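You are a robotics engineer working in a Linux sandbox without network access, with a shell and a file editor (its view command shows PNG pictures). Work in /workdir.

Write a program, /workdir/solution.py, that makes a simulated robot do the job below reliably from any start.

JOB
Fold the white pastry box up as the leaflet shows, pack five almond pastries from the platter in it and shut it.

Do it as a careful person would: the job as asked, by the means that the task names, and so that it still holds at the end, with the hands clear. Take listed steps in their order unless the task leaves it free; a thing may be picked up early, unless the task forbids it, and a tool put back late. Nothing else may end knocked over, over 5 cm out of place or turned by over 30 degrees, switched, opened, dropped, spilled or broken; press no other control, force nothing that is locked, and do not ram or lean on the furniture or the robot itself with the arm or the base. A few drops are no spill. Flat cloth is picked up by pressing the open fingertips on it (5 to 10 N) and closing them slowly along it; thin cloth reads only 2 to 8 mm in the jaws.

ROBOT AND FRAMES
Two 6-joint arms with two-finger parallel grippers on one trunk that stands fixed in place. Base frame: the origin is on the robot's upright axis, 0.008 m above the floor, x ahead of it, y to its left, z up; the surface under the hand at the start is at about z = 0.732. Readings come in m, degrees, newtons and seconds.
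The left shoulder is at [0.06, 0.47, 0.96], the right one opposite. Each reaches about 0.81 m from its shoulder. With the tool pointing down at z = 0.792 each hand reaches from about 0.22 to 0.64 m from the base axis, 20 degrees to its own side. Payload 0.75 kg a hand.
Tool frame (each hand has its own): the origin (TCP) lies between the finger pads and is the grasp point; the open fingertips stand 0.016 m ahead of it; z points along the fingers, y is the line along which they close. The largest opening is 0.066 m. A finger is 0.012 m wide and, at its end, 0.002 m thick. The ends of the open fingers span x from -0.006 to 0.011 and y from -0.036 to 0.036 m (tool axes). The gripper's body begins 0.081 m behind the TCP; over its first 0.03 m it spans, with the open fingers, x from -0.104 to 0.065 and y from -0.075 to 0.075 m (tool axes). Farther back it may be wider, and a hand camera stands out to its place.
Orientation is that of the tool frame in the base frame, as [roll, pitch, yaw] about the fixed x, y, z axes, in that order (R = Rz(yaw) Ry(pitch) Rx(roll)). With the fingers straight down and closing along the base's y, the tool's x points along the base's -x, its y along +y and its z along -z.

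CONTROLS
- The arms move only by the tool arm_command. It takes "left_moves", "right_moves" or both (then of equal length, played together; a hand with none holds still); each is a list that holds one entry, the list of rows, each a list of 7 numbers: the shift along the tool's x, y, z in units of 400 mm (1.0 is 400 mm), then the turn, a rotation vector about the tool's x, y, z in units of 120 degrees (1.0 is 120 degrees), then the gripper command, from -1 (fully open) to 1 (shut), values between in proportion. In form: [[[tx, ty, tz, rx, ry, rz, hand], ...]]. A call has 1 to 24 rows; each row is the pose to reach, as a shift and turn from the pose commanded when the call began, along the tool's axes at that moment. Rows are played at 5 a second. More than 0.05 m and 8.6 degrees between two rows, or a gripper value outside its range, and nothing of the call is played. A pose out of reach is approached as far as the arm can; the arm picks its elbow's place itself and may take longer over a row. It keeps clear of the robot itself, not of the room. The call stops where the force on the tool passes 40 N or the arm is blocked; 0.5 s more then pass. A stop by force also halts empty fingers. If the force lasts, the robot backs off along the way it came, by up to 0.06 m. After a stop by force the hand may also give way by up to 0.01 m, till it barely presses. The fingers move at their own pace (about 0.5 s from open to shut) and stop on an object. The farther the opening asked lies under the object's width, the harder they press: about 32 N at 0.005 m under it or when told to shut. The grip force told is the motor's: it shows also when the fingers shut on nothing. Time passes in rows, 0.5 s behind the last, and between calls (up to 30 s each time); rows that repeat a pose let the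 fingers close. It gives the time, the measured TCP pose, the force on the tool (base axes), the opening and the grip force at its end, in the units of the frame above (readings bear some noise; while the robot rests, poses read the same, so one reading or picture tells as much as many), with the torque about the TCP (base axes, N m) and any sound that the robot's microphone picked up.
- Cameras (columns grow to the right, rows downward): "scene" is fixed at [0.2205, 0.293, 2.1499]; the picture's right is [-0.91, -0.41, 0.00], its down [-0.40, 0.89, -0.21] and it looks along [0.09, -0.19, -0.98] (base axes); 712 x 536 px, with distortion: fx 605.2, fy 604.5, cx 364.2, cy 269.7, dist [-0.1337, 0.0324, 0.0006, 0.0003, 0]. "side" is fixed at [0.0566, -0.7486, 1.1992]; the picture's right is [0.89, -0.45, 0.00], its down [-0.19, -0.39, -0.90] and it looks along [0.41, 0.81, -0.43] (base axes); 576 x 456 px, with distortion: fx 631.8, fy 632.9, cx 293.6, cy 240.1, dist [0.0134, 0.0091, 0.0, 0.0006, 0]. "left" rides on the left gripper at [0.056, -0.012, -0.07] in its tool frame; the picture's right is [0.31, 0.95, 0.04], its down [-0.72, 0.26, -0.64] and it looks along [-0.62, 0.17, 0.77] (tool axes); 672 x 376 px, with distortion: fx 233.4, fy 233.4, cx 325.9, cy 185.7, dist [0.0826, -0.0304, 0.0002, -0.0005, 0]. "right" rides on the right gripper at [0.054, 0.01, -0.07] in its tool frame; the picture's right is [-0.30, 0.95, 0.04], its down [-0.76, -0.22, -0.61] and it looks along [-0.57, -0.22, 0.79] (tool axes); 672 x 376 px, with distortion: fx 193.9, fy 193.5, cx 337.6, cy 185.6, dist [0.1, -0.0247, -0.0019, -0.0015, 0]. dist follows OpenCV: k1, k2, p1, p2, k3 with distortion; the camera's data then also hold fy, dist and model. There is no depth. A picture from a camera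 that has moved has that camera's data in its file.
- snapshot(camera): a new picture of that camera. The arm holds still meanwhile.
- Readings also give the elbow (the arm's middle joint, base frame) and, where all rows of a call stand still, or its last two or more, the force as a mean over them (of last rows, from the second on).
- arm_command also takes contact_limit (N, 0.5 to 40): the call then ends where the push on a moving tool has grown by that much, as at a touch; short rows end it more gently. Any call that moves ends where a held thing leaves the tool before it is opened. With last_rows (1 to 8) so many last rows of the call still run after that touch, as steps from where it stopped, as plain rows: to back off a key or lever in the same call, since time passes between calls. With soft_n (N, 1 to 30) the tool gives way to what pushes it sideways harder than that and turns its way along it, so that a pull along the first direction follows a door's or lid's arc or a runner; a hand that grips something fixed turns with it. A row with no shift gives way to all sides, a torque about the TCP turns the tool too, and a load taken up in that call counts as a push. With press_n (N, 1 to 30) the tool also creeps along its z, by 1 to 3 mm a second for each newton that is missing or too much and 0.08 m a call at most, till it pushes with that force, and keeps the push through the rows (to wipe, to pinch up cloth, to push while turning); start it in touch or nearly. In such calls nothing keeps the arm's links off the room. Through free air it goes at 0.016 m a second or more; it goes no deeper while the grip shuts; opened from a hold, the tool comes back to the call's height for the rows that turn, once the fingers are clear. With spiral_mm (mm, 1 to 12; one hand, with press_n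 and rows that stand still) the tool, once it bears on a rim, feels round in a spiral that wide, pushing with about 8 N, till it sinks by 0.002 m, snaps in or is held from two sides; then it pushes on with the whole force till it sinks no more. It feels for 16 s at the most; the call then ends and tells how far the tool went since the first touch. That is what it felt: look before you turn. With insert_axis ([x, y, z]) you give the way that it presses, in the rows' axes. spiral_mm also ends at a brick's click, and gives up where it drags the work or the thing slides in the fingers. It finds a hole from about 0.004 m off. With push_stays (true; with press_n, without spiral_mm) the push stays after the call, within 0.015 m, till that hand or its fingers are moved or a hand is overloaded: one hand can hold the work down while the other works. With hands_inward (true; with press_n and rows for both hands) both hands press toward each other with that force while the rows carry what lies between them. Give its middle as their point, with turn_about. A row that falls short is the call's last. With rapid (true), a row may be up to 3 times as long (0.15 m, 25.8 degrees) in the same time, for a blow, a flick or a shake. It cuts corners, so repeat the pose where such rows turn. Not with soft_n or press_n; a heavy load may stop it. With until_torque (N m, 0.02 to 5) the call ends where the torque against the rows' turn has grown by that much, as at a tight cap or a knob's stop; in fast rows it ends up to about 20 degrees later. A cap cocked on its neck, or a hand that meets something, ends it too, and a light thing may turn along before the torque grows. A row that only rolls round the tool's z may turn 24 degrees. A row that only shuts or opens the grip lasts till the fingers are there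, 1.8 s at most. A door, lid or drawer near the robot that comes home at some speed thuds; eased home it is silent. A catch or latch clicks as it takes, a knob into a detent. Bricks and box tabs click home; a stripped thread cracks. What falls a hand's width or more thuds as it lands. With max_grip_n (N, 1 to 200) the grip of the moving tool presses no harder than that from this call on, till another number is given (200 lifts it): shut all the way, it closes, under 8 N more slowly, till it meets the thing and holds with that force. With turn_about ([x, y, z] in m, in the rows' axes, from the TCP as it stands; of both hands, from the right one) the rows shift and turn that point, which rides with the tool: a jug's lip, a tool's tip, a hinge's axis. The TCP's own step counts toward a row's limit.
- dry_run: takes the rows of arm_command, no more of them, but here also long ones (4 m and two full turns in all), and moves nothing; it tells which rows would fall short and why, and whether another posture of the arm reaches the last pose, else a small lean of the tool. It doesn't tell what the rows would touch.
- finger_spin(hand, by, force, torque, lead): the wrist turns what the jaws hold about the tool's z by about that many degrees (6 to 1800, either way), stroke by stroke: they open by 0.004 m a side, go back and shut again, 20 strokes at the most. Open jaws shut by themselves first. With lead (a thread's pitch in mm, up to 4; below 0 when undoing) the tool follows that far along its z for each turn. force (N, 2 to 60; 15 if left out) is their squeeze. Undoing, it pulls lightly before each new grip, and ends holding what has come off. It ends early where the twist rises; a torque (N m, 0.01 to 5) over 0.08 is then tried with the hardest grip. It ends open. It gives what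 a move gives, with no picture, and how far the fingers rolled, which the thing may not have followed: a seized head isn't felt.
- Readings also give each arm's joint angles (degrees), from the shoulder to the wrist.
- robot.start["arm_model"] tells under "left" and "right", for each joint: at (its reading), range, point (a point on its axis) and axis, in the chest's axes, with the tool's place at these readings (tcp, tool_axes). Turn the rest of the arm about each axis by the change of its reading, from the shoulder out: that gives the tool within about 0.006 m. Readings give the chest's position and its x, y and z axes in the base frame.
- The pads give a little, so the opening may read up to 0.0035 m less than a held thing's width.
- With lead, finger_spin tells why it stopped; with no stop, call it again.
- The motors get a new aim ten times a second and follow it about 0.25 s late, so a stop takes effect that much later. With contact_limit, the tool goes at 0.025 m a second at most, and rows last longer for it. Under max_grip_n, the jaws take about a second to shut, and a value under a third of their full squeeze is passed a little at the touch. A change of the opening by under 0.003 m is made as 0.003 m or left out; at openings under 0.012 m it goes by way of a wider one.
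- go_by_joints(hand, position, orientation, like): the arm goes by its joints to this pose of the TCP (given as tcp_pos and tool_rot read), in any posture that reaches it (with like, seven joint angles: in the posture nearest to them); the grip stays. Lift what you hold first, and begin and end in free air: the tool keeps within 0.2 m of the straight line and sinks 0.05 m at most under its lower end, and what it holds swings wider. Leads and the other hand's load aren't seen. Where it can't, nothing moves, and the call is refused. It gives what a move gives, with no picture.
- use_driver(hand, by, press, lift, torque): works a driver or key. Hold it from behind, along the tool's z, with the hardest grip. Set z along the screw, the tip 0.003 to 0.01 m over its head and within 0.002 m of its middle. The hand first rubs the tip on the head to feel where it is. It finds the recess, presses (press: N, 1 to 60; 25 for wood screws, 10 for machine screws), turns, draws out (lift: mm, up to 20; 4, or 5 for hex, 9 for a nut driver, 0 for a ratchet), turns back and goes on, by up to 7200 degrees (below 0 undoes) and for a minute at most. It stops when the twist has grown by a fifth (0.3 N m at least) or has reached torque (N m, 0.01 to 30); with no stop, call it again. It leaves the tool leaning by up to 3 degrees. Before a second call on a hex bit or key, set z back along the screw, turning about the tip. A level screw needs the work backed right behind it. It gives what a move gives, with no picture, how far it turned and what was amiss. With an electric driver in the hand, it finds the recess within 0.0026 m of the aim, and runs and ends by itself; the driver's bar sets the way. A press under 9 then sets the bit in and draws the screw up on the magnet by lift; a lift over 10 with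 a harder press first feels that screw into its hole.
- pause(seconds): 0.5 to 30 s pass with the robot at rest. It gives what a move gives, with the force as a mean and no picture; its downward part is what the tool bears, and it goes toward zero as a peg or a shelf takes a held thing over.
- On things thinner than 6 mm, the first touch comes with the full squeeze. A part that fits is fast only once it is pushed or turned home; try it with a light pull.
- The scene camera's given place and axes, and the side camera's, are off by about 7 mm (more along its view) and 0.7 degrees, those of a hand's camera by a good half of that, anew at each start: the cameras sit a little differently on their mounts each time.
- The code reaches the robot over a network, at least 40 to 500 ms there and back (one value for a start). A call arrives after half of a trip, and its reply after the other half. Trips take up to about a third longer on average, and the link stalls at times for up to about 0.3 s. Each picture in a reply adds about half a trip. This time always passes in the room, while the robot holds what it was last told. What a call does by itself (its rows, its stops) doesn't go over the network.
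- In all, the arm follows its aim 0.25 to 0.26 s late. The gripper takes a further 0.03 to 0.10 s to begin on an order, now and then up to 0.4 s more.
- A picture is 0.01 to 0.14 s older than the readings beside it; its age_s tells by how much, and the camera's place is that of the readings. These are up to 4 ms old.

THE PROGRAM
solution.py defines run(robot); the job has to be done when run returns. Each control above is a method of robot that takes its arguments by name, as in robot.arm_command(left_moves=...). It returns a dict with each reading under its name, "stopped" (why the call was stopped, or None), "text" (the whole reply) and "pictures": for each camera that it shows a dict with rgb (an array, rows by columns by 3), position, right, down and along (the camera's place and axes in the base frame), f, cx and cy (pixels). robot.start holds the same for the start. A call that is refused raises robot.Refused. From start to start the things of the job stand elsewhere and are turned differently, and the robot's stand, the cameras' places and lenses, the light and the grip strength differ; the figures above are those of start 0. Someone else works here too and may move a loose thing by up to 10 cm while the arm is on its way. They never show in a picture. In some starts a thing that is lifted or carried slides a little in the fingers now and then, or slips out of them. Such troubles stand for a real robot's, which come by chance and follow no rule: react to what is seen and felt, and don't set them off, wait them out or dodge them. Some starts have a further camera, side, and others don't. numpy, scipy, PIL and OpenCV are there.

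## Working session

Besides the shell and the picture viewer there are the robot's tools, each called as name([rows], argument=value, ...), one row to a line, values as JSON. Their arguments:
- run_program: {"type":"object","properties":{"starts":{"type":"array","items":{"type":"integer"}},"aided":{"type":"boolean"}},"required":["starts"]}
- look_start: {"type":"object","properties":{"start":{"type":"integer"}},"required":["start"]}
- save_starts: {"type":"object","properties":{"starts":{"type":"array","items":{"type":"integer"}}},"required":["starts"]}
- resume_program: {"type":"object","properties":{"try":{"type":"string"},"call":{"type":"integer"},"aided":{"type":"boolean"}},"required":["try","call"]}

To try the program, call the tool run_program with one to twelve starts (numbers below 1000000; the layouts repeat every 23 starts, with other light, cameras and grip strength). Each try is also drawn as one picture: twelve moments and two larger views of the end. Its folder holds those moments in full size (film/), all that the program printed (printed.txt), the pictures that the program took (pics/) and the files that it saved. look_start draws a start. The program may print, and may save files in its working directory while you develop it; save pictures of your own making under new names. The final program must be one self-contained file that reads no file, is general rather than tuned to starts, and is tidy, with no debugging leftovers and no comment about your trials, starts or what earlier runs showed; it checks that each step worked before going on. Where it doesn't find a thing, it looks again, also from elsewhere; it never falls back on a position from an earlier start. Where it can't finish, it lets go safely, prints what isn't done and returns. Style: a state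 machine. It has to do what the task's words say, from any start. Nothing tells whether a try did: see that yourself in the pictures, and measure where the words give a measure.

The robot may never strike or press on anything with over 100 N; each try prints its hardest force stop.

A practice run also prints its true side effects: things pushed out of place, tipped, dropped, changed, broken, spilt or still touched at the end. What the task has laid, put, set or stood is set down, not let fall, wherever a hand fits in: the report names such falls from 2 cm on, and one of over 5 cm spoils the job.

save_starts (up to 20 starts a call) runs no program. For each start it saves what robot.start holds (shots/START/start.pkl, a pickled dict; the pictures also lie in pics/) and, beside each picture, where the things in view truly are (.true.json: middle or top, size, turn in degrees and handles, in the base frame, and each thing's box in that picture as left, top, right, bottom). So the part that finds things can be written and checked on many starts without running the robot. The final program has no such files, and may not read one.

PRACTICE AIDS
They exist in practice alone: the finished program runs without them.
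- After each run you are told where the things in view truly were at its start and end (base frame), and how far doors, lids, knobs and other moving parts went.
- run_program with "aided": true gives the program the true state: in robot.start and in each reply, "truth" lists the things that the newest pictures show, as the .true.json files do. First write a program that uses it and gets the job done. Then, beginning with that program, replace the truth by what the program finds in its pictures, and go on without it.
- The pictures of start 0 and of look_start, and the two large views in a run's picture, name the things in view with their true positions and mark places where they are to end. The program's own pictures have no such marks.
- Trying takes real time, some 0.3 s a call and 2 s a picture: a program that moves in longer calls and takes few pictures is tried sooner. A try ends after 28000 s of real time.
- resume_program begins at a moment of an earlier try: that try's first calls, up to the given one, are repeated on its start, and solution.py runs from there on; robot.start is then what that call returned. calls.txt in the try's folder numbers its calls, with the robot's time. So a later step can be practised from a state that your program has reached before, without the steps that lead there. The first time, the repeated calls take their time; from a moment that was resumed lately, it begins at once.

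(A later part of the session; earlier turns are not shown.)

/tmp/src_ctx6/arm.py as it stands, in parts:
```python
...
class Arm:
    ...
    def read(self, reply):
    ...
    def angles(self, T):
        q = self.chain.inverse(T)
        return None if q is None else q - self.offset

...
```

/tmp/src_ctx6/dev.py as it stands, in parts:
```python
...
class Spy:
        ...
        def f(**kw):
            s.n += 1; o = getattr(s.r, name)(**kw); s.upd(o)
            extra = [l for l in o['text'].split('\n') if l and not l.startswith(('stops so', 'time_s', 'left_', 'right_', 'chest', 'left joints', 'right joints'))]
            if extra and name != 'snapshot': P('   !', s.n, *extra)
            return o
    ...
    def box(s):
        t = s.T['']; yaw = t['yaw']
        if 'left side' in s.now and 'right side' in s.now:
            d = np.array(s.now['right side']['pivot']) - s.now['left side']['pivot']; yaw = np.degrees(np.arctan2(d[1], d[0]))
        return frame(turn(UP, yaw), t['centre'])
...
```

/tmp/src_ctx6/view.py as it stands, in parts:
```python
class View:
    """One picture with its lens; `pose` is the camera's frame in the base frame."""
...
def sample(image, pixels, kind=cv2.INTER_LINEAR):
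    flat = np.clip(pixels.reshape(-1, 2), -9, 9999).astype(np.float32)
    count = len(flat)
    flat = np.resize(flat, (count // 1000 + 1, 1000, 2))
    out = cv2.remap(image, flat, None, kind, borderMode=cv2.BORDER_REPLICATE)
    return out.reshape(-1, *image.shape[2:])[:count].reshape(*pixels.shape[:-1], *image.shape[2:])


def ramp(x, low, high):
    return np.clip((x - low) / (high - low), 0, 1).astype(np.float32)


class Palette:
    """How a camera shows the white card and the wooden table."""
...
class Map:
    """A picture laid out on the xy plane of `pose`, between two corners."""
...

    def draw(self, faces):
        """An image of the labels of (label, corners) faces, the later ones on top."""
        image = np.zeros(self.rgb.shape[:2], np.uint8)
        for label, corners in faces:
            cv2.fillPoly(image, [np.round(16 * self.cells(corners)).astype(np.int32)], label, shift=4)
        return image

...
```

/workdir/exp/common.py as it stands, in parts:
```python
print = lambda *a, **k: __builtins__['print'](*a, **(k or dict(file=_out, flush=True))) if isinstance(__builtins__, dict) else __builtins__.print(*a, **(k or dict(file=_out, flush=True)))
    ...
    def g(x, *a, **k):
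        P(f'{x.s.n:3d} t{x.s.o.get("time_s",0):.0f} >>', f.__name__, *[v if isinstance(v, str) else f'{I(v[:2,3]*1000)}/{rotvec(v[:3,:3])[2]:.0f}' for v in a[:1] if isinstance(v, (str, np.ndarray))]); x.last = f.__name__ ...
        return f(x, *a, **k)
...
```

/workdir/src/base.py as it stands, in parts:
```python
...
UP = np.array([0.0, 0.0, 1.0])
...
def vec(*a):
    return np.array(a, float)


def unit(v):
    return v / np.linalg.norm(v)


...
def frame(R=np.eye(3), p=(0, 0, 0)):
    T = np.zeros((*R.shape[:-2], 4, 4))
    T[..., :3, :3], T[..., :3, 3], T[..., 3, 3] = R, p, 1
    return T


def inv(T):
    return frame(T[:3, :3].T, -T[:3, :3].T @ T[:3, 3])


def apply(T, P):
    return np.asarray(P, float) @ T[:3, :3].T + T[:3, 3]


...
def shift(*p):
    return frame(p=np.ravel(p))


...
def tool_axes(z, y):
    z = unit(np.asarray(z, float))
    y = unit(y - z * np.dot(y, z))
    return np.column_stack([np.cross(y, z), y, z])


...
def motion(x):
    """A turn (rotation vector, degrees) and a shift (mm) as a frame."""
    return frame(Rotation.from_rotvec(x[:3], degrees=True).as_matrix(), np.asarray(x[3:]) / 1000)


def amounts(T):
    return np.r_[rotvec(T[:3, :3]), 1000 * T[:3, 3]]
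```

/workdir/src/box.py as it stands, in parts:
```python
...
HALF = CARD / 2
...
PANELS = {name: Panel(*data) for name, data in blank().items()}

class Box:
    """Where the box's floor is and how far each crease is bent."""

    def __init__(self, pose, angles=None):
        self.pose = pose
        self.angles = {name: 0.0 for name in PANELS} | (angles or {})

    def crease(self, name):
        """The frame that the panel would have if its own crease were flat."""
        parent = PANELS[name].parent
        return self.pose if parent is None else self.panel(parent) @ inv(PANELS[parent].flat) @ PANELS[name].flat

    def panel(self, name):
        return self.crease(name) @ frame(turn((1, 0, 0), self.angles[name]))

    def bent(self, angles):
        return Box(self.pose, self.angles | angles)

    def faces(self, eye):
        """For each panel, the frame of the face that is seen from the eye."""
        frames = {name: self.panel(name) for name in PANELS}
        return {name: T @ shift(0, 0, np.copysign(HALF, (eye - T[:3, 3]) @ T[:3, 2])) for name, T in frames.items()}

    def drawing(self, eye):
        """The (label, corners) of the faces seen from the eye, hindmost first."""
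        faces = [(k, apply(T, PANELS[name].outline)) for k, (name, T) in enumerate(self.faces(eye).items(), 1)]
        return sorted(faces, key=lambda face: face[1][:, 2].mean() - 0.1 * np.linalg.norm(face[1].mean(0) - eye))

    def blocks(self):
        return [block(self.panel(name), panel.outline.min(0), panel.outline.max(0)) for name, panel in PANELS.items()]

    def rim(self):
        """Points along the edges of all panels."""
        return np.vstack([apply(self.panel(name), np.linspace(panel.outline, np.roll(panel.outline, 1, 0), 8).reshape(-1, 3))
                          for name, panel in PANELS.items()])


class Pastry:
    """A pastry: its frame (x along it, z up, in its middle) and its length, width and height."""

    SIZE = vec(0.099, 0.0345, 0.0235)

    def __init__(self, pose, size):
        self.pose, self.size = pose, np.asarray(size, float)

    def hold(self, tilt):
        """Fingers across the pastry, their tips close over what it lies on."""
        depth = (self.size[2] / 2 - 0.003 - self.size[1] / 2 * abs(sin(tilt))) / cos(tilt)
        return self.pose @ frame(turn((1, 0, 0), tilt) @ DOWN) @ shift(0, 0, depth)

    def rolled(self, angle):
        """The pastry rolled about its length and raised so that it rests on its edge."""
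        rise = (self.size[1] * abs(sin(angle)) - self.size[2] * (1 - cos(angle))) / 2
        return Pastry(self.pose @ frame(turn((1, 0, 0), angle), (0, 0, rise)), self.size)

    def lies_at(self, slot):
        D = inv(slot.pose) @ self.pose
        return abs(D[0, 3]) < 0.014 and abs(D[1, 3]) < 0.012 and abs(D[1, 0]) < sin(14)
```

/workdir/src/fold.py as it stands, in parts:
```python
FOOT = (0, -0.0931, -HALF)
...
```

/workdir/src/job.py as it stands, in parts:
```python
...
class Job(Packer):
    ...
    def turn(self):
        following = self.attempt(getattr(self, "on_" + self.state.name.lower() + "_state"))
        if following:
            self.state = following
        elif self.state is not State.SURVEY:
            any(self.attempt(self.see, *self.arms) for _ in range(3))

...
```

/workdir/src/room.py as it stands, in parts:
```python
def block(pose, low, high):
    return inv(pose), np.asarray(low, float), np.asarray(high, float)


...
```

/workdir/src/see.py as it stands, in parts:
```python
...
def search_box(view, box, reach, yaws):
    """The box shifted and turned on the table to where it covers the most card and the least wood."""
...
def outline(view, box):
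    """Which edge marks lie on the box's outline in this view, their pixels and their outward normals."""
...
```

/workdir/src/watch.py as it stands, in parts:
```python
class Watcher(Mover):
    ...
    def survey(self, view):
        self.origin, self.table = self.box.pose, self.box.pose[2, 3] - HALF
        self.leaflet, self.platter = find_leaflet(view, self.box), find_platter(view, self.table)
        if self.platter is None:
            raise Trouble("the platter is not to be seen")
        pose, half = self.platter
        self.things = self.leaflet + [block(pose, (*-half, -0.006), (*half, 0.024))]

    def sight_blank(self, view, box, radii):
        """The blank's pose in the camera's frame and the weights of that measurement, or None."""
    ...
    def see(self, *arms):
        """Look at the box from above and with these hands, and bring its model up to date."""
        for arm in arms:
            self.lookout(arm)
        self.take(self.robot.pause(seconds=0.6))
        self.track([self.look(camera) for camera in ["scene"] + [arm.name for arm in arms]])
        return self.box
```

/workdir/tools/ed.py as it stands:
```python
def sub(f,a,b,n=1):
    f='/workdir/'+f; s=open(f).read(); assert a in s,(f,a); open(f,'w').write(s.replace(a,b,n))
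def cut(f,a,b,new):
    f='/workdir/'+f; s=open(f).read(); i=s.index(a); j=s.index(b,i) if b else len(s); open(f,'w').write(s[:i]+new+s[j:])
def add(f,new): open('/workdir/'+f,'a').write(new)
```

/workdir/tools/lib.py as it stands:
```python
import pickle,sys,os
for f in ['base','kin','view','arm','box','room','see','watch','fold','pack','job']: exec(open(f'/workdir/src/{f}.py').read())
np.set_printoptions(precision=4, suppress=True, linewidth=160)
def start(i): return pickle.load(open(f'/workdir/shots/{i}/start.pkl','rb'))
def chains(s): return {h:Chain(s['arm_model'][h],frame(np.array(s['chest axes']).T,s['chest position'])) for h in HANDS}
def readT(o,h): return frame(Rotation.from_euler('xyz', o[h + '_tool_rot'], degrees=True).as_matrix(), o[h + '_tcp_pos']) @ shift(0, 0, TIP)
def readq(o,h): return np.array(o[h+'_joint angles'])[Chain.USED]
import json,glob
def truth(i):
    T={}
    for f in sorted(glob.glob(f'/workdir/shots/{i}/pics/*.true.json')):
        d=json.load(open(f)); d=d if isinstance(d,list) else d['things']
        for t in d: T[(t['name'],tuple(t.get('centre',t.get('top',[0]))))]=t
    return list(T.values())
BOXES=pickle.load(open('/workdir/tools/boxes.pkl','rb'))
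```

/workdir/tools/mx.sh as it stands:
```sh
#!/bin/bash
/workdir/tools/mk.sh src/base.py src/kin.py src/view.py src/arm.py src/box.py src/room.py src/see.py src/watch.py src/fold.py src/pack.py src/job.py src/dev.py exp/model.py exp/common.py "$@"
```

```bash
cd /workdir && cat > tools/mont.py <<'E'
import sys,cv2,numpy as np
cols=int(sys.argv[1]); w=int(sys.argv[2]); ims=[cv2.imread(f) for f in sys.argv[3:]]
ims=[cv2.resize(i,(w,int(i.shape[0]*w/i.shape[1])),interpolation=cv2.INTER_AREA) for i in ims]; h=max(i.shape[0] for i in ims)
ims=[np.pad(i,((0,h-i.shape[0]),(0,0),(0,0))) for i in ims]
while len(ims)%cols: ims.append(0*ims[0])
cv2.imwrite('/tmp/m.png',np.vstack([np.hstack(ims[k:k+cols]) for k in range(0,len(ims),cols)]))
E
p=runs/060_start0/pics; python3 tools/mont.py 3 500 $p/0{52,55,59,62,66,69}_right.png $p/0{29,32,36}_left.png; head -12 runs/060_start0/calls.txt; cat $p/052_right.json
```

```text
1 3.1 s go_by_joints
2 5.5 s go_by_joints
3 5.6 s snapshot
4 11.2 s go_by_joints
5 12.2 s pause
6 12.3 s snapshot
7 14.3 s go_by_joints
8 15.3 s pause
9 15.4 s snapshot
10 17.8 s go_by_joints
11 18.9 s pause
12 19.1 s snapshot
{"position": [0.3654, 0.044, 1.0713], "right": [0.8397, 0.5151, 0.1722], "down": [0.4294, -0.8238, 0.3701], "along": [0.3325, -0.2369, -0.9128], "f": 193.9, "cx": 337.6, "cy": 185.6, "fy": 193.5, "dist": [0.1, -0.0247, -0.0019, -0.0015, 0], "model": "radial", "age_s": 0.105}
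```

View /tmp/m.png

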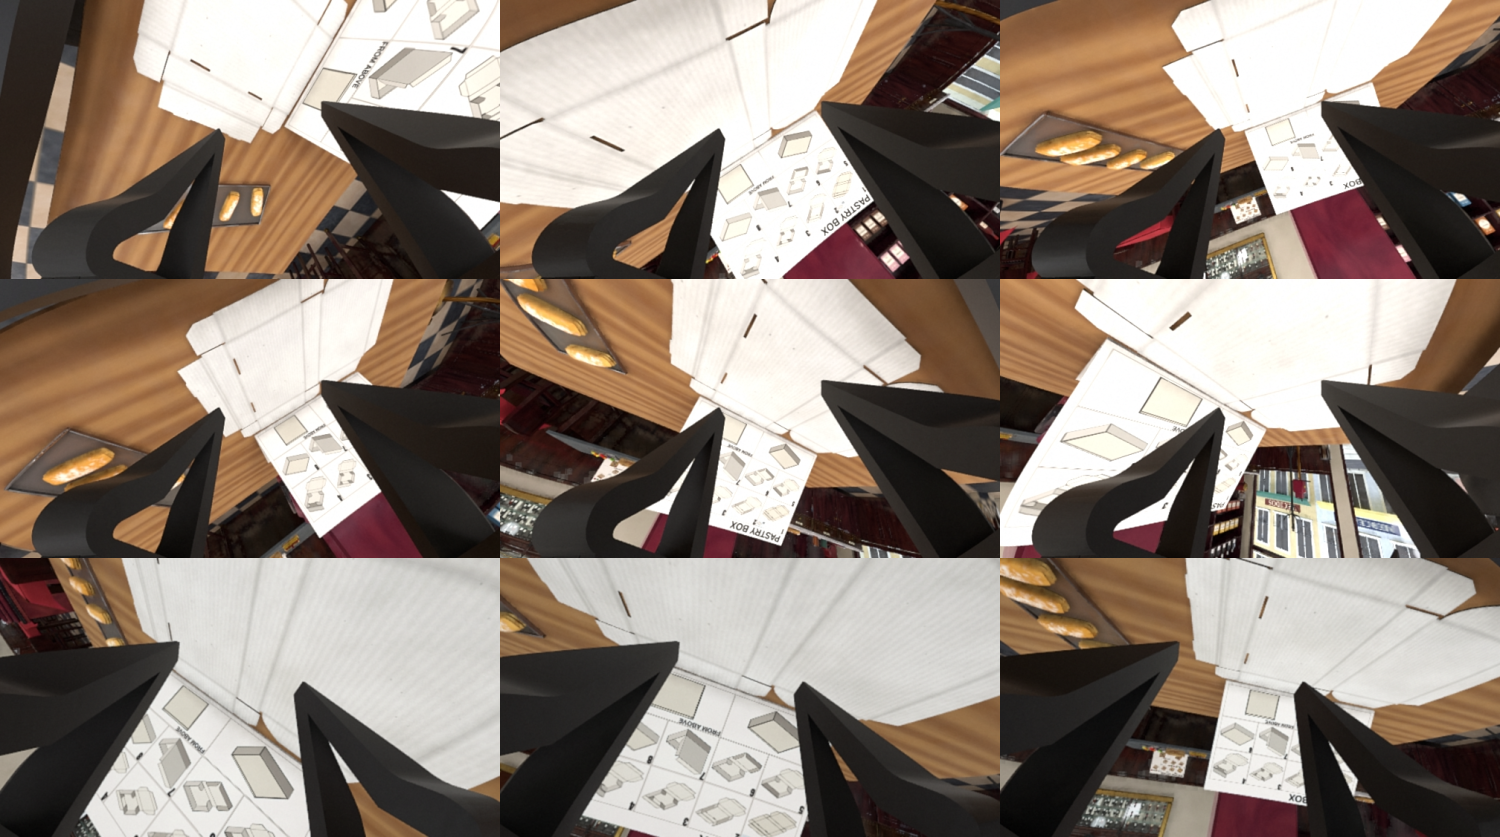

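```bash
cd /workdir && cat > tools/data.py <<'E'
exec(open('/workdir/tools/lib.py').read())
def load(run):
    d='/workdir/runs/'+run; L=pickle.load(open(d+'/log.pkl','rb'))
    snaps=[int(l.split()[0]) for l in open(d+'/calls.txt') if 'snapshot' in l]
    files=sorted((f for f in glob.glob(d+'/pics/*.png') if not os.path.basename(f).startswith('000_')),key=lambda f:int(os.path.basename(f).split('_')[0]))
    L['files']=files; L['snaps']=snaps; L['file']=dict(zip(snaps,files)); return L
def getview(L,v):
    cam,call,pose,tr=v[:4]; f=L['file'][call]; assert cam in f,(cam,f)
    j=json.load(open(f[:-4]+'.json')); j['rgb']=cv2.imread(f)[...,::-1]; w=View(j); w.pose=pose; w.raw=j['rgb']
    w.palette=Palette.__new__(Palette); w.palette.wood,w.palette.card=L['palettes'][cam]; w.camera=cam; return w
E
cat > /tmp/a.py <<'E'
exec(open('/workdir/tools/data.py').read())
L=load('060_start2'); print(len(L['files']),len(L['snaps']))
for k,e in enumerate(L['log']):
    if not e['last'].startswith('drag') and k<56: print(k,e['call'],e['last'],[os.path.basename(L['file'][v[1]]) for v in e['views']])
E
python3 /tmp/a.py
```

```text
245 245
0 78  []
1 89 lift_ear near back ear ['110_scene.png', '111_left.png', '112_right.png']
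2 100 raise_by_ear near ['123_scene.png', '124_left.png', '125_right.png']
3 112 turn_up near side ['137_scene.png', '138_left.png', '139_right.png']
4 122 lift_ear far back ear ['149_scene.png', '150_left.png', '151_right.png']
5 132 raise_by_ear far ['160_scene.png', '161_left.png', '162_right.png']
6 147 turn_up far side ['177_scene.png', '178_left.png', '179_right.png']
7 158 twist_ear far back ear ['190_scene.png', '191_left.png', '192_right.png']
9 179 twist_ear near back ear ['213_scene.png', '214_left.png', '215_right.png']
10 192 twist_ear near front ear ['227_scene.png', '228_left.png', '229_right.png']
14 236 twist_ear far front ear ['272_scene.png', '273_left.png', '274_right.png']
17 272 raise_front  ['309_scene.png', '310_left.png', '311_right.png']
18 289 crease_front  ['327_scene.png', '328_left.png', '329_right.png']
21 349 lock_front  ['388_scene.png', '389_left.png', '390_right.png']
22 390 lock_front  ['430_scene.png', '431_left.png', '432_right.png']
23 425 lock_front  ['466_scene.png', '467_left.png', '468_right.png']
24 451 lock_front  ['493_scene.png', '494_left.png', '495_right.png']
25 464 seat_front  ['506_scene.png', '507_left.png', '508_right.png']
26 472 take_front  ['515_scene.png', '516_left.png']
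27 483 fold_aloft far wing ['526_scene.png', '527_left.png']
28 495 fold_aloft near wing ['538_scene.png', '539_left.png']
29 510 fold_aloft flap ['552_scene.png', '553_left.png', '554_right.png']
34 564 press_over near wing ['606_scene.png', '607_left.png', '608_right.png']
35 575 press_over far wing ['617_scene.png', '618_left.png', '619_right.png']
37 601 lift_lid  ['643_scene.png', '644_left.png', '645_right.png']
38 620 stand_lid  ['662_scene.png', '663_left.png', '664_right.png']
39 625 pastries ['666_scene.png', '668_left.png', '669_right.png']
40 637 move_pastry  ['679_scene.png', '680_left.png', '681_right.png']
41 642 pastries ['683_scene.png', '685_left.png', '686_right.png']
42 654 move_pastry  ['696_scene.png', '697_left.png', '698_right.png']
43 659 pastries ['700_scene.png', '702_left.png', '703_right.png']
44 671 move_pastry  ['713_scene.png', '714_left.png', '715_right.png']
45 676 pastries ['717_scene.png', '719_left.png', '720_right.png']
46 688 move_pastry  ['730_scene.png', '731_left.png', '732_right.png']
47 693 pastries ['734_scene.png', '736_left.png', '737_right.png']
48 704 move_pastry  ['746_scene.png', '747_left.png', '748_right.png']
49 709 pastries ['750_scene.png', '752_left.png', '753_right.png']
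50 713 pastries ['755_scene.png', '756_left.png', '757_right.png']
51 718 pastries ['759_scene.png', '761_left.png', '762_right.png']
52 722 pastries ['764_scene.png', '765_left.png', '766_right.png']
53 727 pastries ['768_scene.png', '770_left.png', '771_right.png']
54 731 pastries ['773_scene.png', '774_left.png', '775_right.png']
55 736 pastries ['777_scene.png', '779_left.png', '780_right.png']
```

```bash
cd /workdir && cat > /tmp/b.py <<'E'
import cv2,numpy as np,sys
p='/workdir/runs/'+sys.argv[1]+'/pics/'
rows=[]
for n in map(int,sys.argv[2:]):
    s=cv2.imread(p+f'{n:03d}_scene.png'); s=cv2.resize(s[190:378,200:400],(400,376),interpolation=cv2.INTER_CUBIC)
    rows.append(np.hstack([s,cv2.imread(p+f'{n+1:03d}_left.png'),cv2.imread(p+f'{n+2:03d}_right.png')]))
cv2.imwrite('/tmp/m.png',np.vstack(rows))
E
python3 /tmp/b.py 060_start2 149 327 662
```

```text
(no output)
```

View /tmp/m.png

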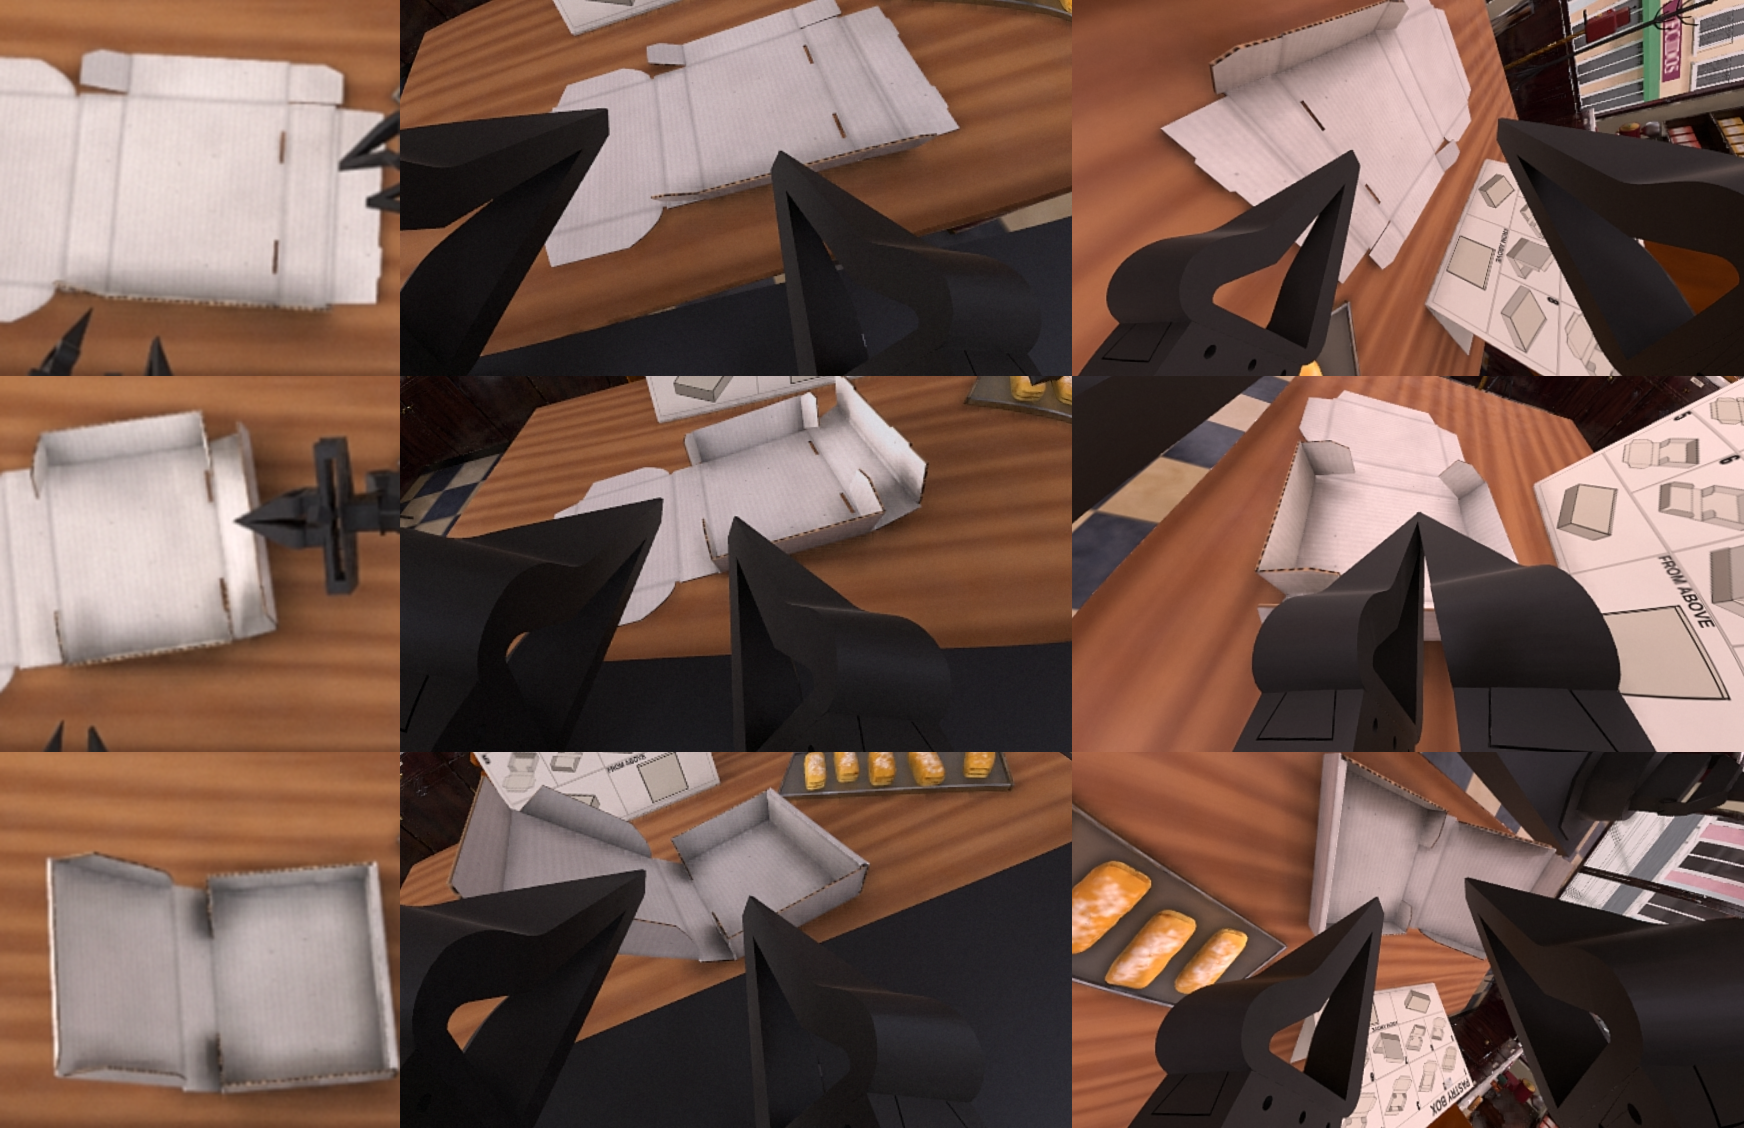

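```bash
cd /workdir && cp -r src /tmp/src_060 && python3 - <<'E'
exec(open('tools/ed.py').read())
cut('src/box.py','class Box:','    def bent','''class Box:
    """Where the box's floor is and how far each crease is bent."""

    LINKS = [(list(PANELS).index(panel.parent), inv(PANELS[panel.parent].flat) @ panel.flat)
             for panel in PANELS.values() if panel.parent]

    def __init__(self, pose, angles=None):
        self.pose = pose
        self.angles = {name: 0.0 for name in PANELS} | (angles or {})

    def frames(self):
        frames = frame(turn((1, 0, 0), list(self.angles.values())))
        frames[0] = self.pose
        for k, (parent, link) in enumerate(self.LINKS, 1):
            frames[k] = frames[parent] @ link @ frames[k]
        return frames

    def panel(self, name):
        return self.frames()[list(PANELS).index(name)]

    def crease(self, name):
        """The frame that the panel would have if its own crease were flat."""
        return self.bent({name: 0}).panel(name)

''')
cut('src/box.py','    def faces(self, eye):','    def drawing','''    def faces(self, eye):
        """For each panel, the frame of the face that is seen from the eye."""
        frames = self.frames()
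        frames[:, :3, 3] += HALF * frames[:, :3, 2] * np.sign(((eye - frames[:, :3, 3]) * frames[:, :3, 2]).sum(1))[:, None]
        return dict(zip(PANELS, frames))

''')
cut('src/box.py','    def blocks(self):','class Pastry','''    def blocks(self):
        return [block(T, panel.outline.min(0), panel.outline.max(0)) for T, panel in zip(self.frames(), PANELS.values())]

    def rim(self):
        """Points along the edges of all panels."""
        return np.vstack([apply(T, np.linspace(panel.outline, np.roll(panel.outline, 1, 0), 8).reshape(-1, 3))
                          for T, panel in zip(self.frames(), PANELS.values())])


''')
E
cat > src/track.py <<'E'


class Model:
    """The blank's corners and marks along its cut edges, each with the number of its panel."""

    def __init__(self):
        panels = list(PANELS.values())
        self.low, self.high = (np.array([f(panel.outline, 0)[:2] for panel in panels])[:, None] for f in (np.min, np.max))
        self.corners = np.vstack([panel.outline for panel in panels])
        self.corner_panels = np.repeat(range(len(panels)), [len(panel.outline) for panel in panels])
        self.splits = np.flatnonzero(np.diff(self.corner_panels)) + 1
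        numbers = np.repeat(range(len(panels)), [len(panel.marks) for panel in panels])
        flat = np.vstack([apply(panel.flat, panel.marks + 0.0005 * np.cross(panel.ways, UP)) for panel in panels])
        cut = ~self.crossings(Box(np.eye(4)).frames(), vec(0, 0, 1), flat)[0].any(0)
        self.mark_panels, self.marks = numbers[cut], np.vstack([panel.marks for panel in panels])[cut]
        self.ways = np.vstack([panel.ways for panel in panels])[cut]

    def crossings(self, frames, eye, points):
        """For each panel and point: whether the line of sight crosses the panel, and at what part of the way."""
        start, rays = (eye - frames[:, None, :3, 3]) @ frames[:, :3, :3], (points - eye) @ frames[:, :3, :3]
        part = -start[..., 2:] / (rays[..., 2:] + 1e-12)
        at = start[..., :2] + part * rays[..., :2]
        within = (at > self.low) & (at < self.high)
        return within[..., 0] & within[..., 1], part[..., 0]


MODEL_MARKS = Model()


class Evidence:
    """What one picture shows of the box: card against the wooden table, and brown cut edges against card."""

    CELL = 0.0014

    def __init__(self, view, box, backdrop):
        self.eye, rim = view.pose[:3, 3], box.rim()
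        toward = unit(self.eye - rim.mean(0))
        pose = frame(tool_axes(toward, box.pose[:3, 1] + 0.1 * box.pose[:3, 0]), rim.mean(0))
        P, eye = apply(inv(pose), rim), apply(inv(pose), self.eye)
        reach = np.clip(P[:, :2] * eye[2] / np.maximum(eye[2] - P[:, 2:], 0.02), -0.33, 0.33)
        chart = self.chart = Map(view, pose, reach.min(0) - 0.07, reach.max(0) + 0.07, self.CELL)
        self.region = (chart.card * backdrop(chart) - chart.wood).astype(np.float32)
        self.pixel = np.linalg.norm(eye) / view.focal[0] / self.CELL
        self.image = np.dstack([chart.white, chart.card])

    def score(self, frames):
        """How well the panels in these frames explain the picture, in square millimetres."""
        model, chart = MODEL_MARKS, self.chart
        R, p = frames[:, :3, :3], frames[:, :3, 3]
        faces = p + HALF * R[:, :, 2] * np.sign(((self.eye - p) * R[:, :, 2]).sum(1))[:, None]
        corners = np.einsum("nij,nj->ni", R[model.corner_panels], model.corners) + faces[model.corner_panels]
        mask = np.zeros(self.region.shape, np.uint8)
        for face in np.split(np.round(16 * chart.cells(corners)).astype(np.int32), model.splits):
            cv2.fillPoly(mask, [face], 1, shift=4)
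        area = cv2.mean(self.region, mask)[0] * cv2.countNonZero(mask) * (1000 * self.CELL) ** 2
        R = R[model.mark_panels]
        marks, ways = np.einsum("nij,nj->ni", R, model.marks) + p[model.mark_panels], np.einsum("nij,nj->ni", R, model.ways)
        rays = self.eye - marks
        facing = (np.cross(ways, R[:, :, 2]) * rays).sum(1) / np.linalg.norm(rays, axis=1)
        marks, ways, facing = marks[facing > 0.2], ways[facing > 0.2], facing[facing > 0.2]
        crossed, part = model.crossings(frames, self.eye, marks)
        cells = chart.cells(marks)
        across = (chart.cells(marks + 0.004 * ways) - cells)[:, ::-1] * (1, -1)
        length = np.linalg.norm(across, axis=1)
        across *= (0.9 + 1.6 * self.pixel) / (length[:, None] + 1e-9)
        before, on, behind = sample(self.image, np.stack([cells - across, cells, cells + across]))
        sides = np.minimum(before, behind)
        dip = ramp(1 - on[:, 0] / np.maximum(sides[:, 0], 0.1), 0.02, 0.22)
        weight = sides[:, 1] * ramp(facing, 0.2, 0.6) * ~(crossed & (part < 0.999) & (part > 0)).any(0) * np.minimum(length, 3)
        return area + 8 * weight @ (dip - 0.3)


def track(evidence, box, before, tipped=False):
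    """The box that best explains the evidence, starting from the expected one; `before` holds its last seen angles."""
    names = list(PANELS)[1:]
    expected = np.r_[np.zeros(6), [box.angles[name] for name in names]]

    def model(x):
        return Box(box.pose @ shift(FOOT) @ motion(x[:6] * (0.3, 0.3, 0.3, 1, 1, 1)) @ inv(shift(FOOT)), dict(zip(names, x[6:])))

    def score(x):
        frames = model(x).frames()
        doubt = 40 * np.log1p(((x - expected)[6:] / 8) ** 2).sum() + 3 * (x[[1, 5]] ** 2).sum()
        return sum(view.score(frames) for view in evidence) - doubt

    def bend(**angles):
        return np.r_[np.zeros(6), [angles.get(name, 0) for name in names]]

    moves = [np.eye(len(expected))[k] for k in ((0, 1, 2, 3, 4, 5) if tipped else (2, 3, 4))]
    moves.append(np.eye(len(expected))[2] + np.eye(len(expected))[3])
    bends = [bend(**{name: 1}) for name in names] + [bend(front=1, rim=-0.7, inner=-0.7), bend(rim=2, inner=-2), bend(back=1, lid=-1.25)]
    change = bend(**{name: box.angles[name] - before[name] for name in names})
    best, x = score(expected), expected
    for ways, steps in ((moves, np.arange(-9, 10, 1.5)), ([change / max(1, np.abs(change).max())], np.arange(-90, 21, 3)),
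                        (bends, np.arange(-30, 31, 3)), (moves + bends, (-3, -1.5, 1.5, 3)), (bends, np.arange(-90, 91, 4)),
                        (moves + bends, (-2, -1, 1, 2)), (moves + bends, (-1, -0.4, 0.4, 1))):
        for way in ways:
            for option in x + np.outer(steps, way):
                if -2 < option[6:].min() and option[6:].max() < 125:
                    best, x = max((best, x), (score(option), option), key=lambda pair: pair[0])
    return model(x), best
E
sed -i "s/'see','watch'/'see','track','watch'/" tools/lib.py; sed -i 's#src/see.py#src/see.py src/track.py#' tools/mx.sh
cat > /tmp/a.py <<'E'
exec(open('/workdir/tools/data.py').read())
m=MODEL_MARKS; print(len(m.marks), np.bincount(m.mark_panels))
for n,p in PANELS.items():
    o=p.outline; print(n, np.cross(o,np.roll(o,-1,0)).sum(0)[2]>0, end='; ')
E
python3 /tmp/a.py
```

```text
362 [ 0 22  0 18 22  6 44 43 30 28 24 43 30 28 24]
floor True; front True; rim True; inner True; back True; lid True; flap True; near side True; near front ear True; near back ear True; near wing True; far side True; far front ear True; far back ear True; far wing True; 
```

```bash
cd /workdir && python3 - <<'E'
exec(open('tools/ed.py').read())
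sub('src/view.py','''    def draw(self, faces):''','''    def onto(self, pose):
        """Where the lines of sight meet the xy plane of another frame; far off if they don't."""
        eye = apply(inv(pose) @ self.pose, self.eye)
        rays = apply(inv(pose), self.points) - eye
        return eye[:2] + rays[..., :2] / np.maximum(-rays[..., 2:] / eye[2], 1e-3)

    def draw(self, faces):''')
add('src/see.py','''

class Backdrop:
    """Where bare wood lies behind the box, so that whatever is white there must be the box."""

    def __init__(self, view, table, things):
        self.chart, self.things = Map(view, shift(0, 0, table), (0.15, -0.7), (1.0, 1.0), 0.005), things
        parts, _ = ndimage.label(ndimage.binary_opening(self.chart.wood > 0.7, iterations=2))
        largest = parts == 1 + np.bincount(parts.ravel(), minlength=2)[1:].argmax()
        self.top = cv2.fillConvexPoly(np.zeros(parts.shape, np.uint8), cv2.convexHull(np.argwhere(largest)[:, ::-1].astype(np.int32)), 1)
        self.top = ndimage.binary_erosion(self.top).astype(np.uint8)

    def __call__(self, chart):
        plain = sample(self.top, (chart.onto(self.chart.pose) - self.chart.low) / self.chart.cell) > 0
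        for undo, low, high in self.things:
            axes = [0, 1, 2] if undo[2, 2] > 0.99 else [1, 2, 0]
            at = chart.onto(inv(undo) @ frame(np.eye(3)[:, axes]))
            plain &= ((at < low[axes[:2]] - 0.004) | (at > high[axes[:2]] + 0.004)).any(-1)
        return plain
''')
sub('src/watch.py','''(*half, 0.024))]
''','''(*half, 0.024))]
        self.backdrop = Backdrop(view, self.table, self.things)
''')
E
cat >> tools/data.py <<'E'
def backdrop(L):
    if 'backdrop' not in L:
        call=max(c for c in L['snaps'] if c<=L['log'][0]['call']); v=getview(L,('scene',call,None,None)); j=json.load(open(L['file'][call][:-4]+'.json')); j['rgb']=v.raw
        v.pose=View(j).pose@L['scene_mount']; L['backdrop']=Backdrop(v,L['table'],L['things'])
    return L['backdrop']
def overlay(ev,boxes,scale=1):
    im=np.clip(ev.chart.rgb,0,255).astype(np.uint8)[...,::-1].copy(); r=ev.region
    im=(0.75*im+0.25*np.dstack([255*(r>0.5),0*r,255*(r<-0.5)])).astype(np.uint8); im=cv2.resize(im,None,fx=scale,fy=scale)
    for b,c in zip(boxes,((0,255,0),(0,0,255),(255,0,0))):
        for n,T in zip(PANELS,b.frames()): cv2.polylines(im,[np.round(16*((ev.chart.cells(apply(T,PANELS[n].outline))+.5)*scale-.5)).astype(np.int32)],True,c,1,cv2.LINE_AA,4)
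    return im[::-1]
def grid(rows,f='/tmp/m.png'):
    rs=[]
    for r in rows:
        h=max(i.shape[0] for i in r); rs.append(np.hstack([np.pad(i,((0,h-i.shape[0]),(0,0),(0,0))) for i in r]))
    w=max(r.shape[1] for r in rs); cv2.imwrite(f,np.vstack([np.pad(r,((0,0),(0,w-r.shape[1]),(0,0))) for r in rs]))
def short(n): return ''.join(w[0] for w in n.split()) if ' ' in n else n
E
cat > /tmp/a.py <<'E'
exec(open('/workdir/tools/data.py').read()); import time
L=load(sys.argv[1]); ks=eval(sys.argv[2]); rows=[]
for k in ks:
    e=L['log'][k]; t=time.time(); views=[getview(L,v) for v in e['views']]; g=Box(*e['guess']); tr=Box(*e['box']); tipped=g.pose[2,1]>.05
    if not tipped: g=search_box(views[0],g,0.13,range(-24,25,3))
    t1=time.time(); ev=[Evidence(v,g,backdrop(L)) for v in views]; t2=time.time()
    b,s=track(ev,g,L['log'][k-1]['box'][1],tipped)
    print(k,e['last'][:22],amounts(inv(tr.pose)@b.pose).round(1)[0 if tipped else 2:5],round(s),round(s-sum(v.score(tr.frames()) for v in ev)),*[f"{short(n)}={b.angles[n]:.0f}/{tr.angles[n]:.0f}{'?'*(n not in e['fresh'])}" for n in PANELS if abs(b.angles[n]-tr.angles[n])>2.5], f'{t1-t:.1f} {t2-t1:.1f} {time.time()-t2:.1f}'*(k==ks[0]),flush=True)
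    rows.append([overlay(v,[b]) for v in ev])
grid(rows[:3])
E
export OMP_NUM_THREADS=1; python3 /tmp/a.py 060_start2 "[4,18,38,1,2,3,5,6,7,14,17,21,23,24,26,27,28,29,34,37]"
```

```text
4 lift_ear far back ear [ 0.  -0.2  0.2] 339137 708 0.1 0.2 1.0
18 crease_front  [ 0.  -0.8 -1.5] 227065 1021 front=32/26 rim=48/62 inner=22/14 nfe=93/89 
38 stand_lid  [ 0.2  1.7 -1.6] 198225 490 nbe=87/90 fbe=85/79? 
1 lift_ear near back ear [ 0.3 -0.  -0.6] 382262 1099 inner=4/0 
2 raise_by_ear near [ 0.4 -0.2  0.7] 368696 1261 nw=5/0 
3 turn_up near side [ 0.4  0.6 -0.2] 317960 709 inner=4/0 
5 raise_by_ear far [ 0.3 -0.1 -0.1] 338162 1535 fbe=17/20? 
6 turn_up far side [ 0.1 -0.9 -0.4] 304982 550 front=4/1 fbe=13/20? 
7 twist_ear far back ear [0.3 0.3 0. ] 313292 1057 rim=3/1 nw=4/0 fbe=80/86? 
14 twist_ear far front ea [ 0.6 -0.5 -0. ] 317284 1547 
17 raise_front  [ 0.1 -0.4  0.1] 237606 646 nbe=91/88 ffe=83/87 
21 lock_front  [-0.1  0.1  2.9] 256248 -288 front=32/35 rim=54/62 inner=20/14 nfe=80/90 nbe=98/88 ffe=79/87 fbe=82/78? fw=3/0? 
23 lock_front  [ 0.2 -0.5 -6.4] 252824 -2264 front=59/52 rim=51/55 nbe=76/88 nw=10/0? ffe=89/86 fbe=73/79 
24 lock_front  [ 0.5  0.1 -0.2] 220291 1051 rim=17/80 inner=103/99 nfe=86/90 nw=4/0? ffe=87/90 
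26 take_front  [-1.3  0.   0.9  3.9 -0.2] 183741 3500 ns=73/89 nfe=92/90 fs=93/89 fbe=83/79? 
27 fold_aloft far wing [ 0.5  0.8  0.4  1.7 -1.1] 187124 1143 rim=88/91 nw=4/0 fw=80/77? 
28 fold_aloft near wing [-0.3  2.1  0.6  1.5 -0.8] 158674 3653 rim=73/91 inner=86/90 ns=86/89 
29 fold_aloft flap [ 0.1  0.8 -0.9] 212135 1589 rim=85/90 flap=49/54? nfe=92/90 nw=77/81 fw=81/77? 
34 press_over near wing [ 0.3 -0.6 -1.3] 208461 1122 rim=77/90 flap=50/54? fw=80/77? 
37 lift_lid  [0.6 2.1 1. ] 259216 6693 front=86/90 rim=89/83 inner=89/96 lid=4/7 fbe=88/79? 
```

View /tmp/m.png

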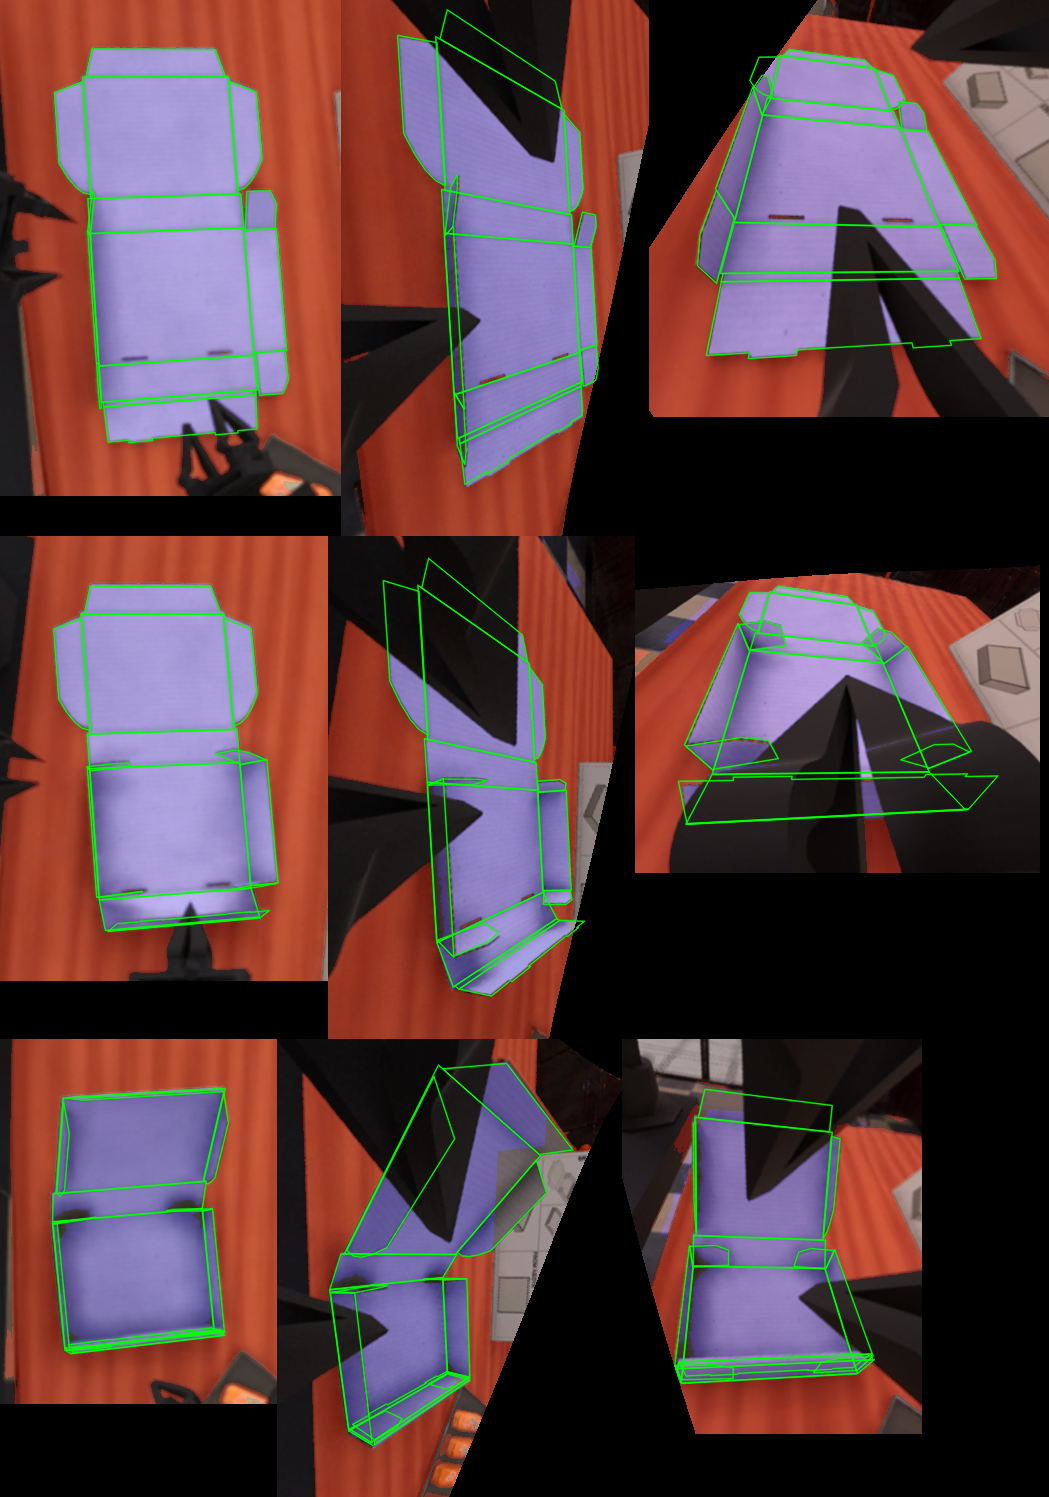

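```bash
cd /workdir && python3 - <<'E'
exec(open('tools/ed.py').read())
cut('src/track.py','def track(',None,'''class Tracker:
    """Seeks the box that best explains the evidence. A state x holds the change of its pose, then its angles."""

    NAMES = list(PANELS)[1:]

    def __init__(self, evidence, box):
        self.evidence, self.pose, self.expected = evidence, box.pose, self.state(box.angles)
        axes = np.eye(len(self.expected))
        self.moves = list(axes[:6] if box.pose[2, 1] > 0.05 else axes[2:5]) + [axes[2] + axes[3]]
        self.bends = list(axes[6:]) + [self.state(way) for way in (
            dict(front=1, rim=-0.7, inner=-0.7), dict(front=-0.25, rim=2, inner=-1.8), dict(back=1, lid=-1.25))]

    def state(self, angles):
        return np.r_[np.zeros(6), [angles.get(name, 0) for name in self.NAMES]]

    def box(self, x):
        move = shift(FOOT) @ motion(x[:6] * (0.3, 0.3, 0.3, 1, 1, 1)) @ inv(shift(FOOT))
        return Box(self.pose @ move, dict(zip(self.NAMES, x[6:])))

    def score(self, x):
        """The evidence, less the doubt in what is unexpected. The front wall stands upright only when it is locked."""
        box, (front, rim, inner) = self.box(x), x[6:9]
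        if x[6:].min() < -2 or x[6:].max() > 125 or (front > 72) != (front + rim + inner > 255):
            return -np.inf
        doubt = 60 * np.log1p(((x - self.expected)[6:] / 6) ** 2).sum() + 3 * (x[[1, 5]] ** 2).sum()
        frames = box.frames()
        return sum(view.score(frames) for view in self.evidence) - doubt

    def scan(self, best, ways, steps):
        for way in ways:
            options = best[1] + np.outer(steps, way)
            best = max([best, *zip(map(self.score, options), options)], key=lambda option: option[0])
        return best

    def climb(self, best, steps):
        for step in steps:
            start = best[1]
            best = self.scan(best, self.moves + self.bends, (-step, step))
            best = self.scan(best, [best[1] - start], (0.5, 1, 2, 4))
        return best

    def solve(self, *alternatives):
        """The best box, sought from the expected angles and from these other ones."""
        options = []
        for x in [self.expected] + [self.state(angles) for angles in alternatives]:
            if all(np.abs(x - start).max() > 20 for *_, start in options):
                best = self.scan((self.score(x), x), self.moves, np.arange(-9, 10, 1.5))
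                best = self.climb(self.scan(best, self.bends, np.arange(-24, 25, 3)), (3, 2, 1.5))
                options.append((*best, x))
        best = max(options, key=lambda option: option[0])[:2]
        for _ in range(3):
            before = self.climb(best, (2, 1))
            best = self.scan(before, self.bends, np.arange(-91, 92, 3.5))
            if best[0] < before[0] + 100:
                break
        return self.box(self.climb(best, (1.5, 1, 0.7, 0.4))[1])
''')
E
cat > tools/evaltrack.py <<'E'
exec(open('/workdir/tools/data.py').read()); import time
for run in sys.argv[1].split(','):
  L=load(run); rows=[]; prev=Box(*L['log'][0]['box']); errs=[]; t=time.time()
  ks=eval(sys.argv[2]) if len(sys.argv)>2 else [k for k,e in enumerate(L['log']) if e['views'] and e['last']!='pastries' and (not e['last'].startswith('drag') or k%4==0)]
  for k in ks:
    e=L['log'][k]; views=[getview(L,v) for v in e['views']]; g=Box(*e['guess']); tr=Box(*e['box']); tipped=g.pose[2,1]>.05; old=L['log'][k-1]['box'][1]
    if len(sys.argv)>2: prev=Box(g.pose,old)
    g.angles={n:(prev.angles[n] if a==old[n] else a) for n,a in g.angles.items()}
    if not tipped: g=search_box(views[0],g,0.13,range(-24,25,3))
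    ev=[Evidence(v,g,backdrop(L)) for v in views]
    b=Tracker(ev,g).solve(prev.angles,*[g.angles|dict(front=52,rim=55,inner=57)]*(g.angles['rim']>20)); prev=b
    d=amounts(inv(tr.pose)@b.pose); errs.append(d[2:5])
    bad=[f"{short(n)}={b.angles[n]:.0f}/{tr.angles[n]:.0f}" for n in PANELS if abs(b.angles[n]-tr.angles[n])>(10 if n in('rim','inner') else 4.5) and n in e['fresh']]
    if bad or np.abs(d[2:5]-np.median(errs,0)).max()>2 or len(sys.argv)>2: print(k,e['last'][:22],d.round(1)[0 if tipped else 2:5],round(sum(v.score(b.frames())-v.score(tr.frames()) for v in ev)),*bad,flush=True)
    rows.append([overlay(v,[b]) for v in ev])
  print(run,'n',len(ks),'median',np.median(errs,0).round(1),'sd',np.std(errs,0).round(1),'s each',round((time.time()-t)/len(ks),1))
grid(rows[:3])
E
export OMP_NUM_THREADS=1; (python3 tools/evaltrack.py 060_start2 > /tmp/e1.txt &  python3 tools/evaltrack.py 060_start3,060_start9 > /tmp/e2.txt; wait); cat /tmp/e1.txt /tmp/e2.txt
```

```text
1 lift_ear near back ear [ 0.4 -1.3  0.9] 2078 nw=5/0Traceback (most recent call last):
  File "/workdir/tools/evaltrack.py", line 11, in <module>
    b=Tracker(ev,g).solve(prev.angles,*[g.angles|dict(front=52,rim=55,inner=57)]*(g.angles['rim']>20)); prev=b
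                                       ~~~~~~~~~~~~~~~~~~~~~~~~~~~~~~~~~~~~~~~~~^^~~~~~~~~~~~~~~~~~~~
TypeError: can't multiply sequence by non-int of type 'numpy.bool'
Traceback (most recent call last):
  File "/workdir/tools/evaltrack.py", line 11, in <module>
    b=Tracker(ev,g).solve(prev.angles,*[g.angles|dict(front=52,rim=55,inner=57)]*(g.angles['rim']>20)); prev=b
                                       ~~~~~~~~~~~~~~~~~~~~~~~~~~~~~~~~~~~~~~~~~^^~~~~~~~~~~~~~~~~~~~
TypeError: can't multiply sequence by non-int of type 'numpy.bool'
```

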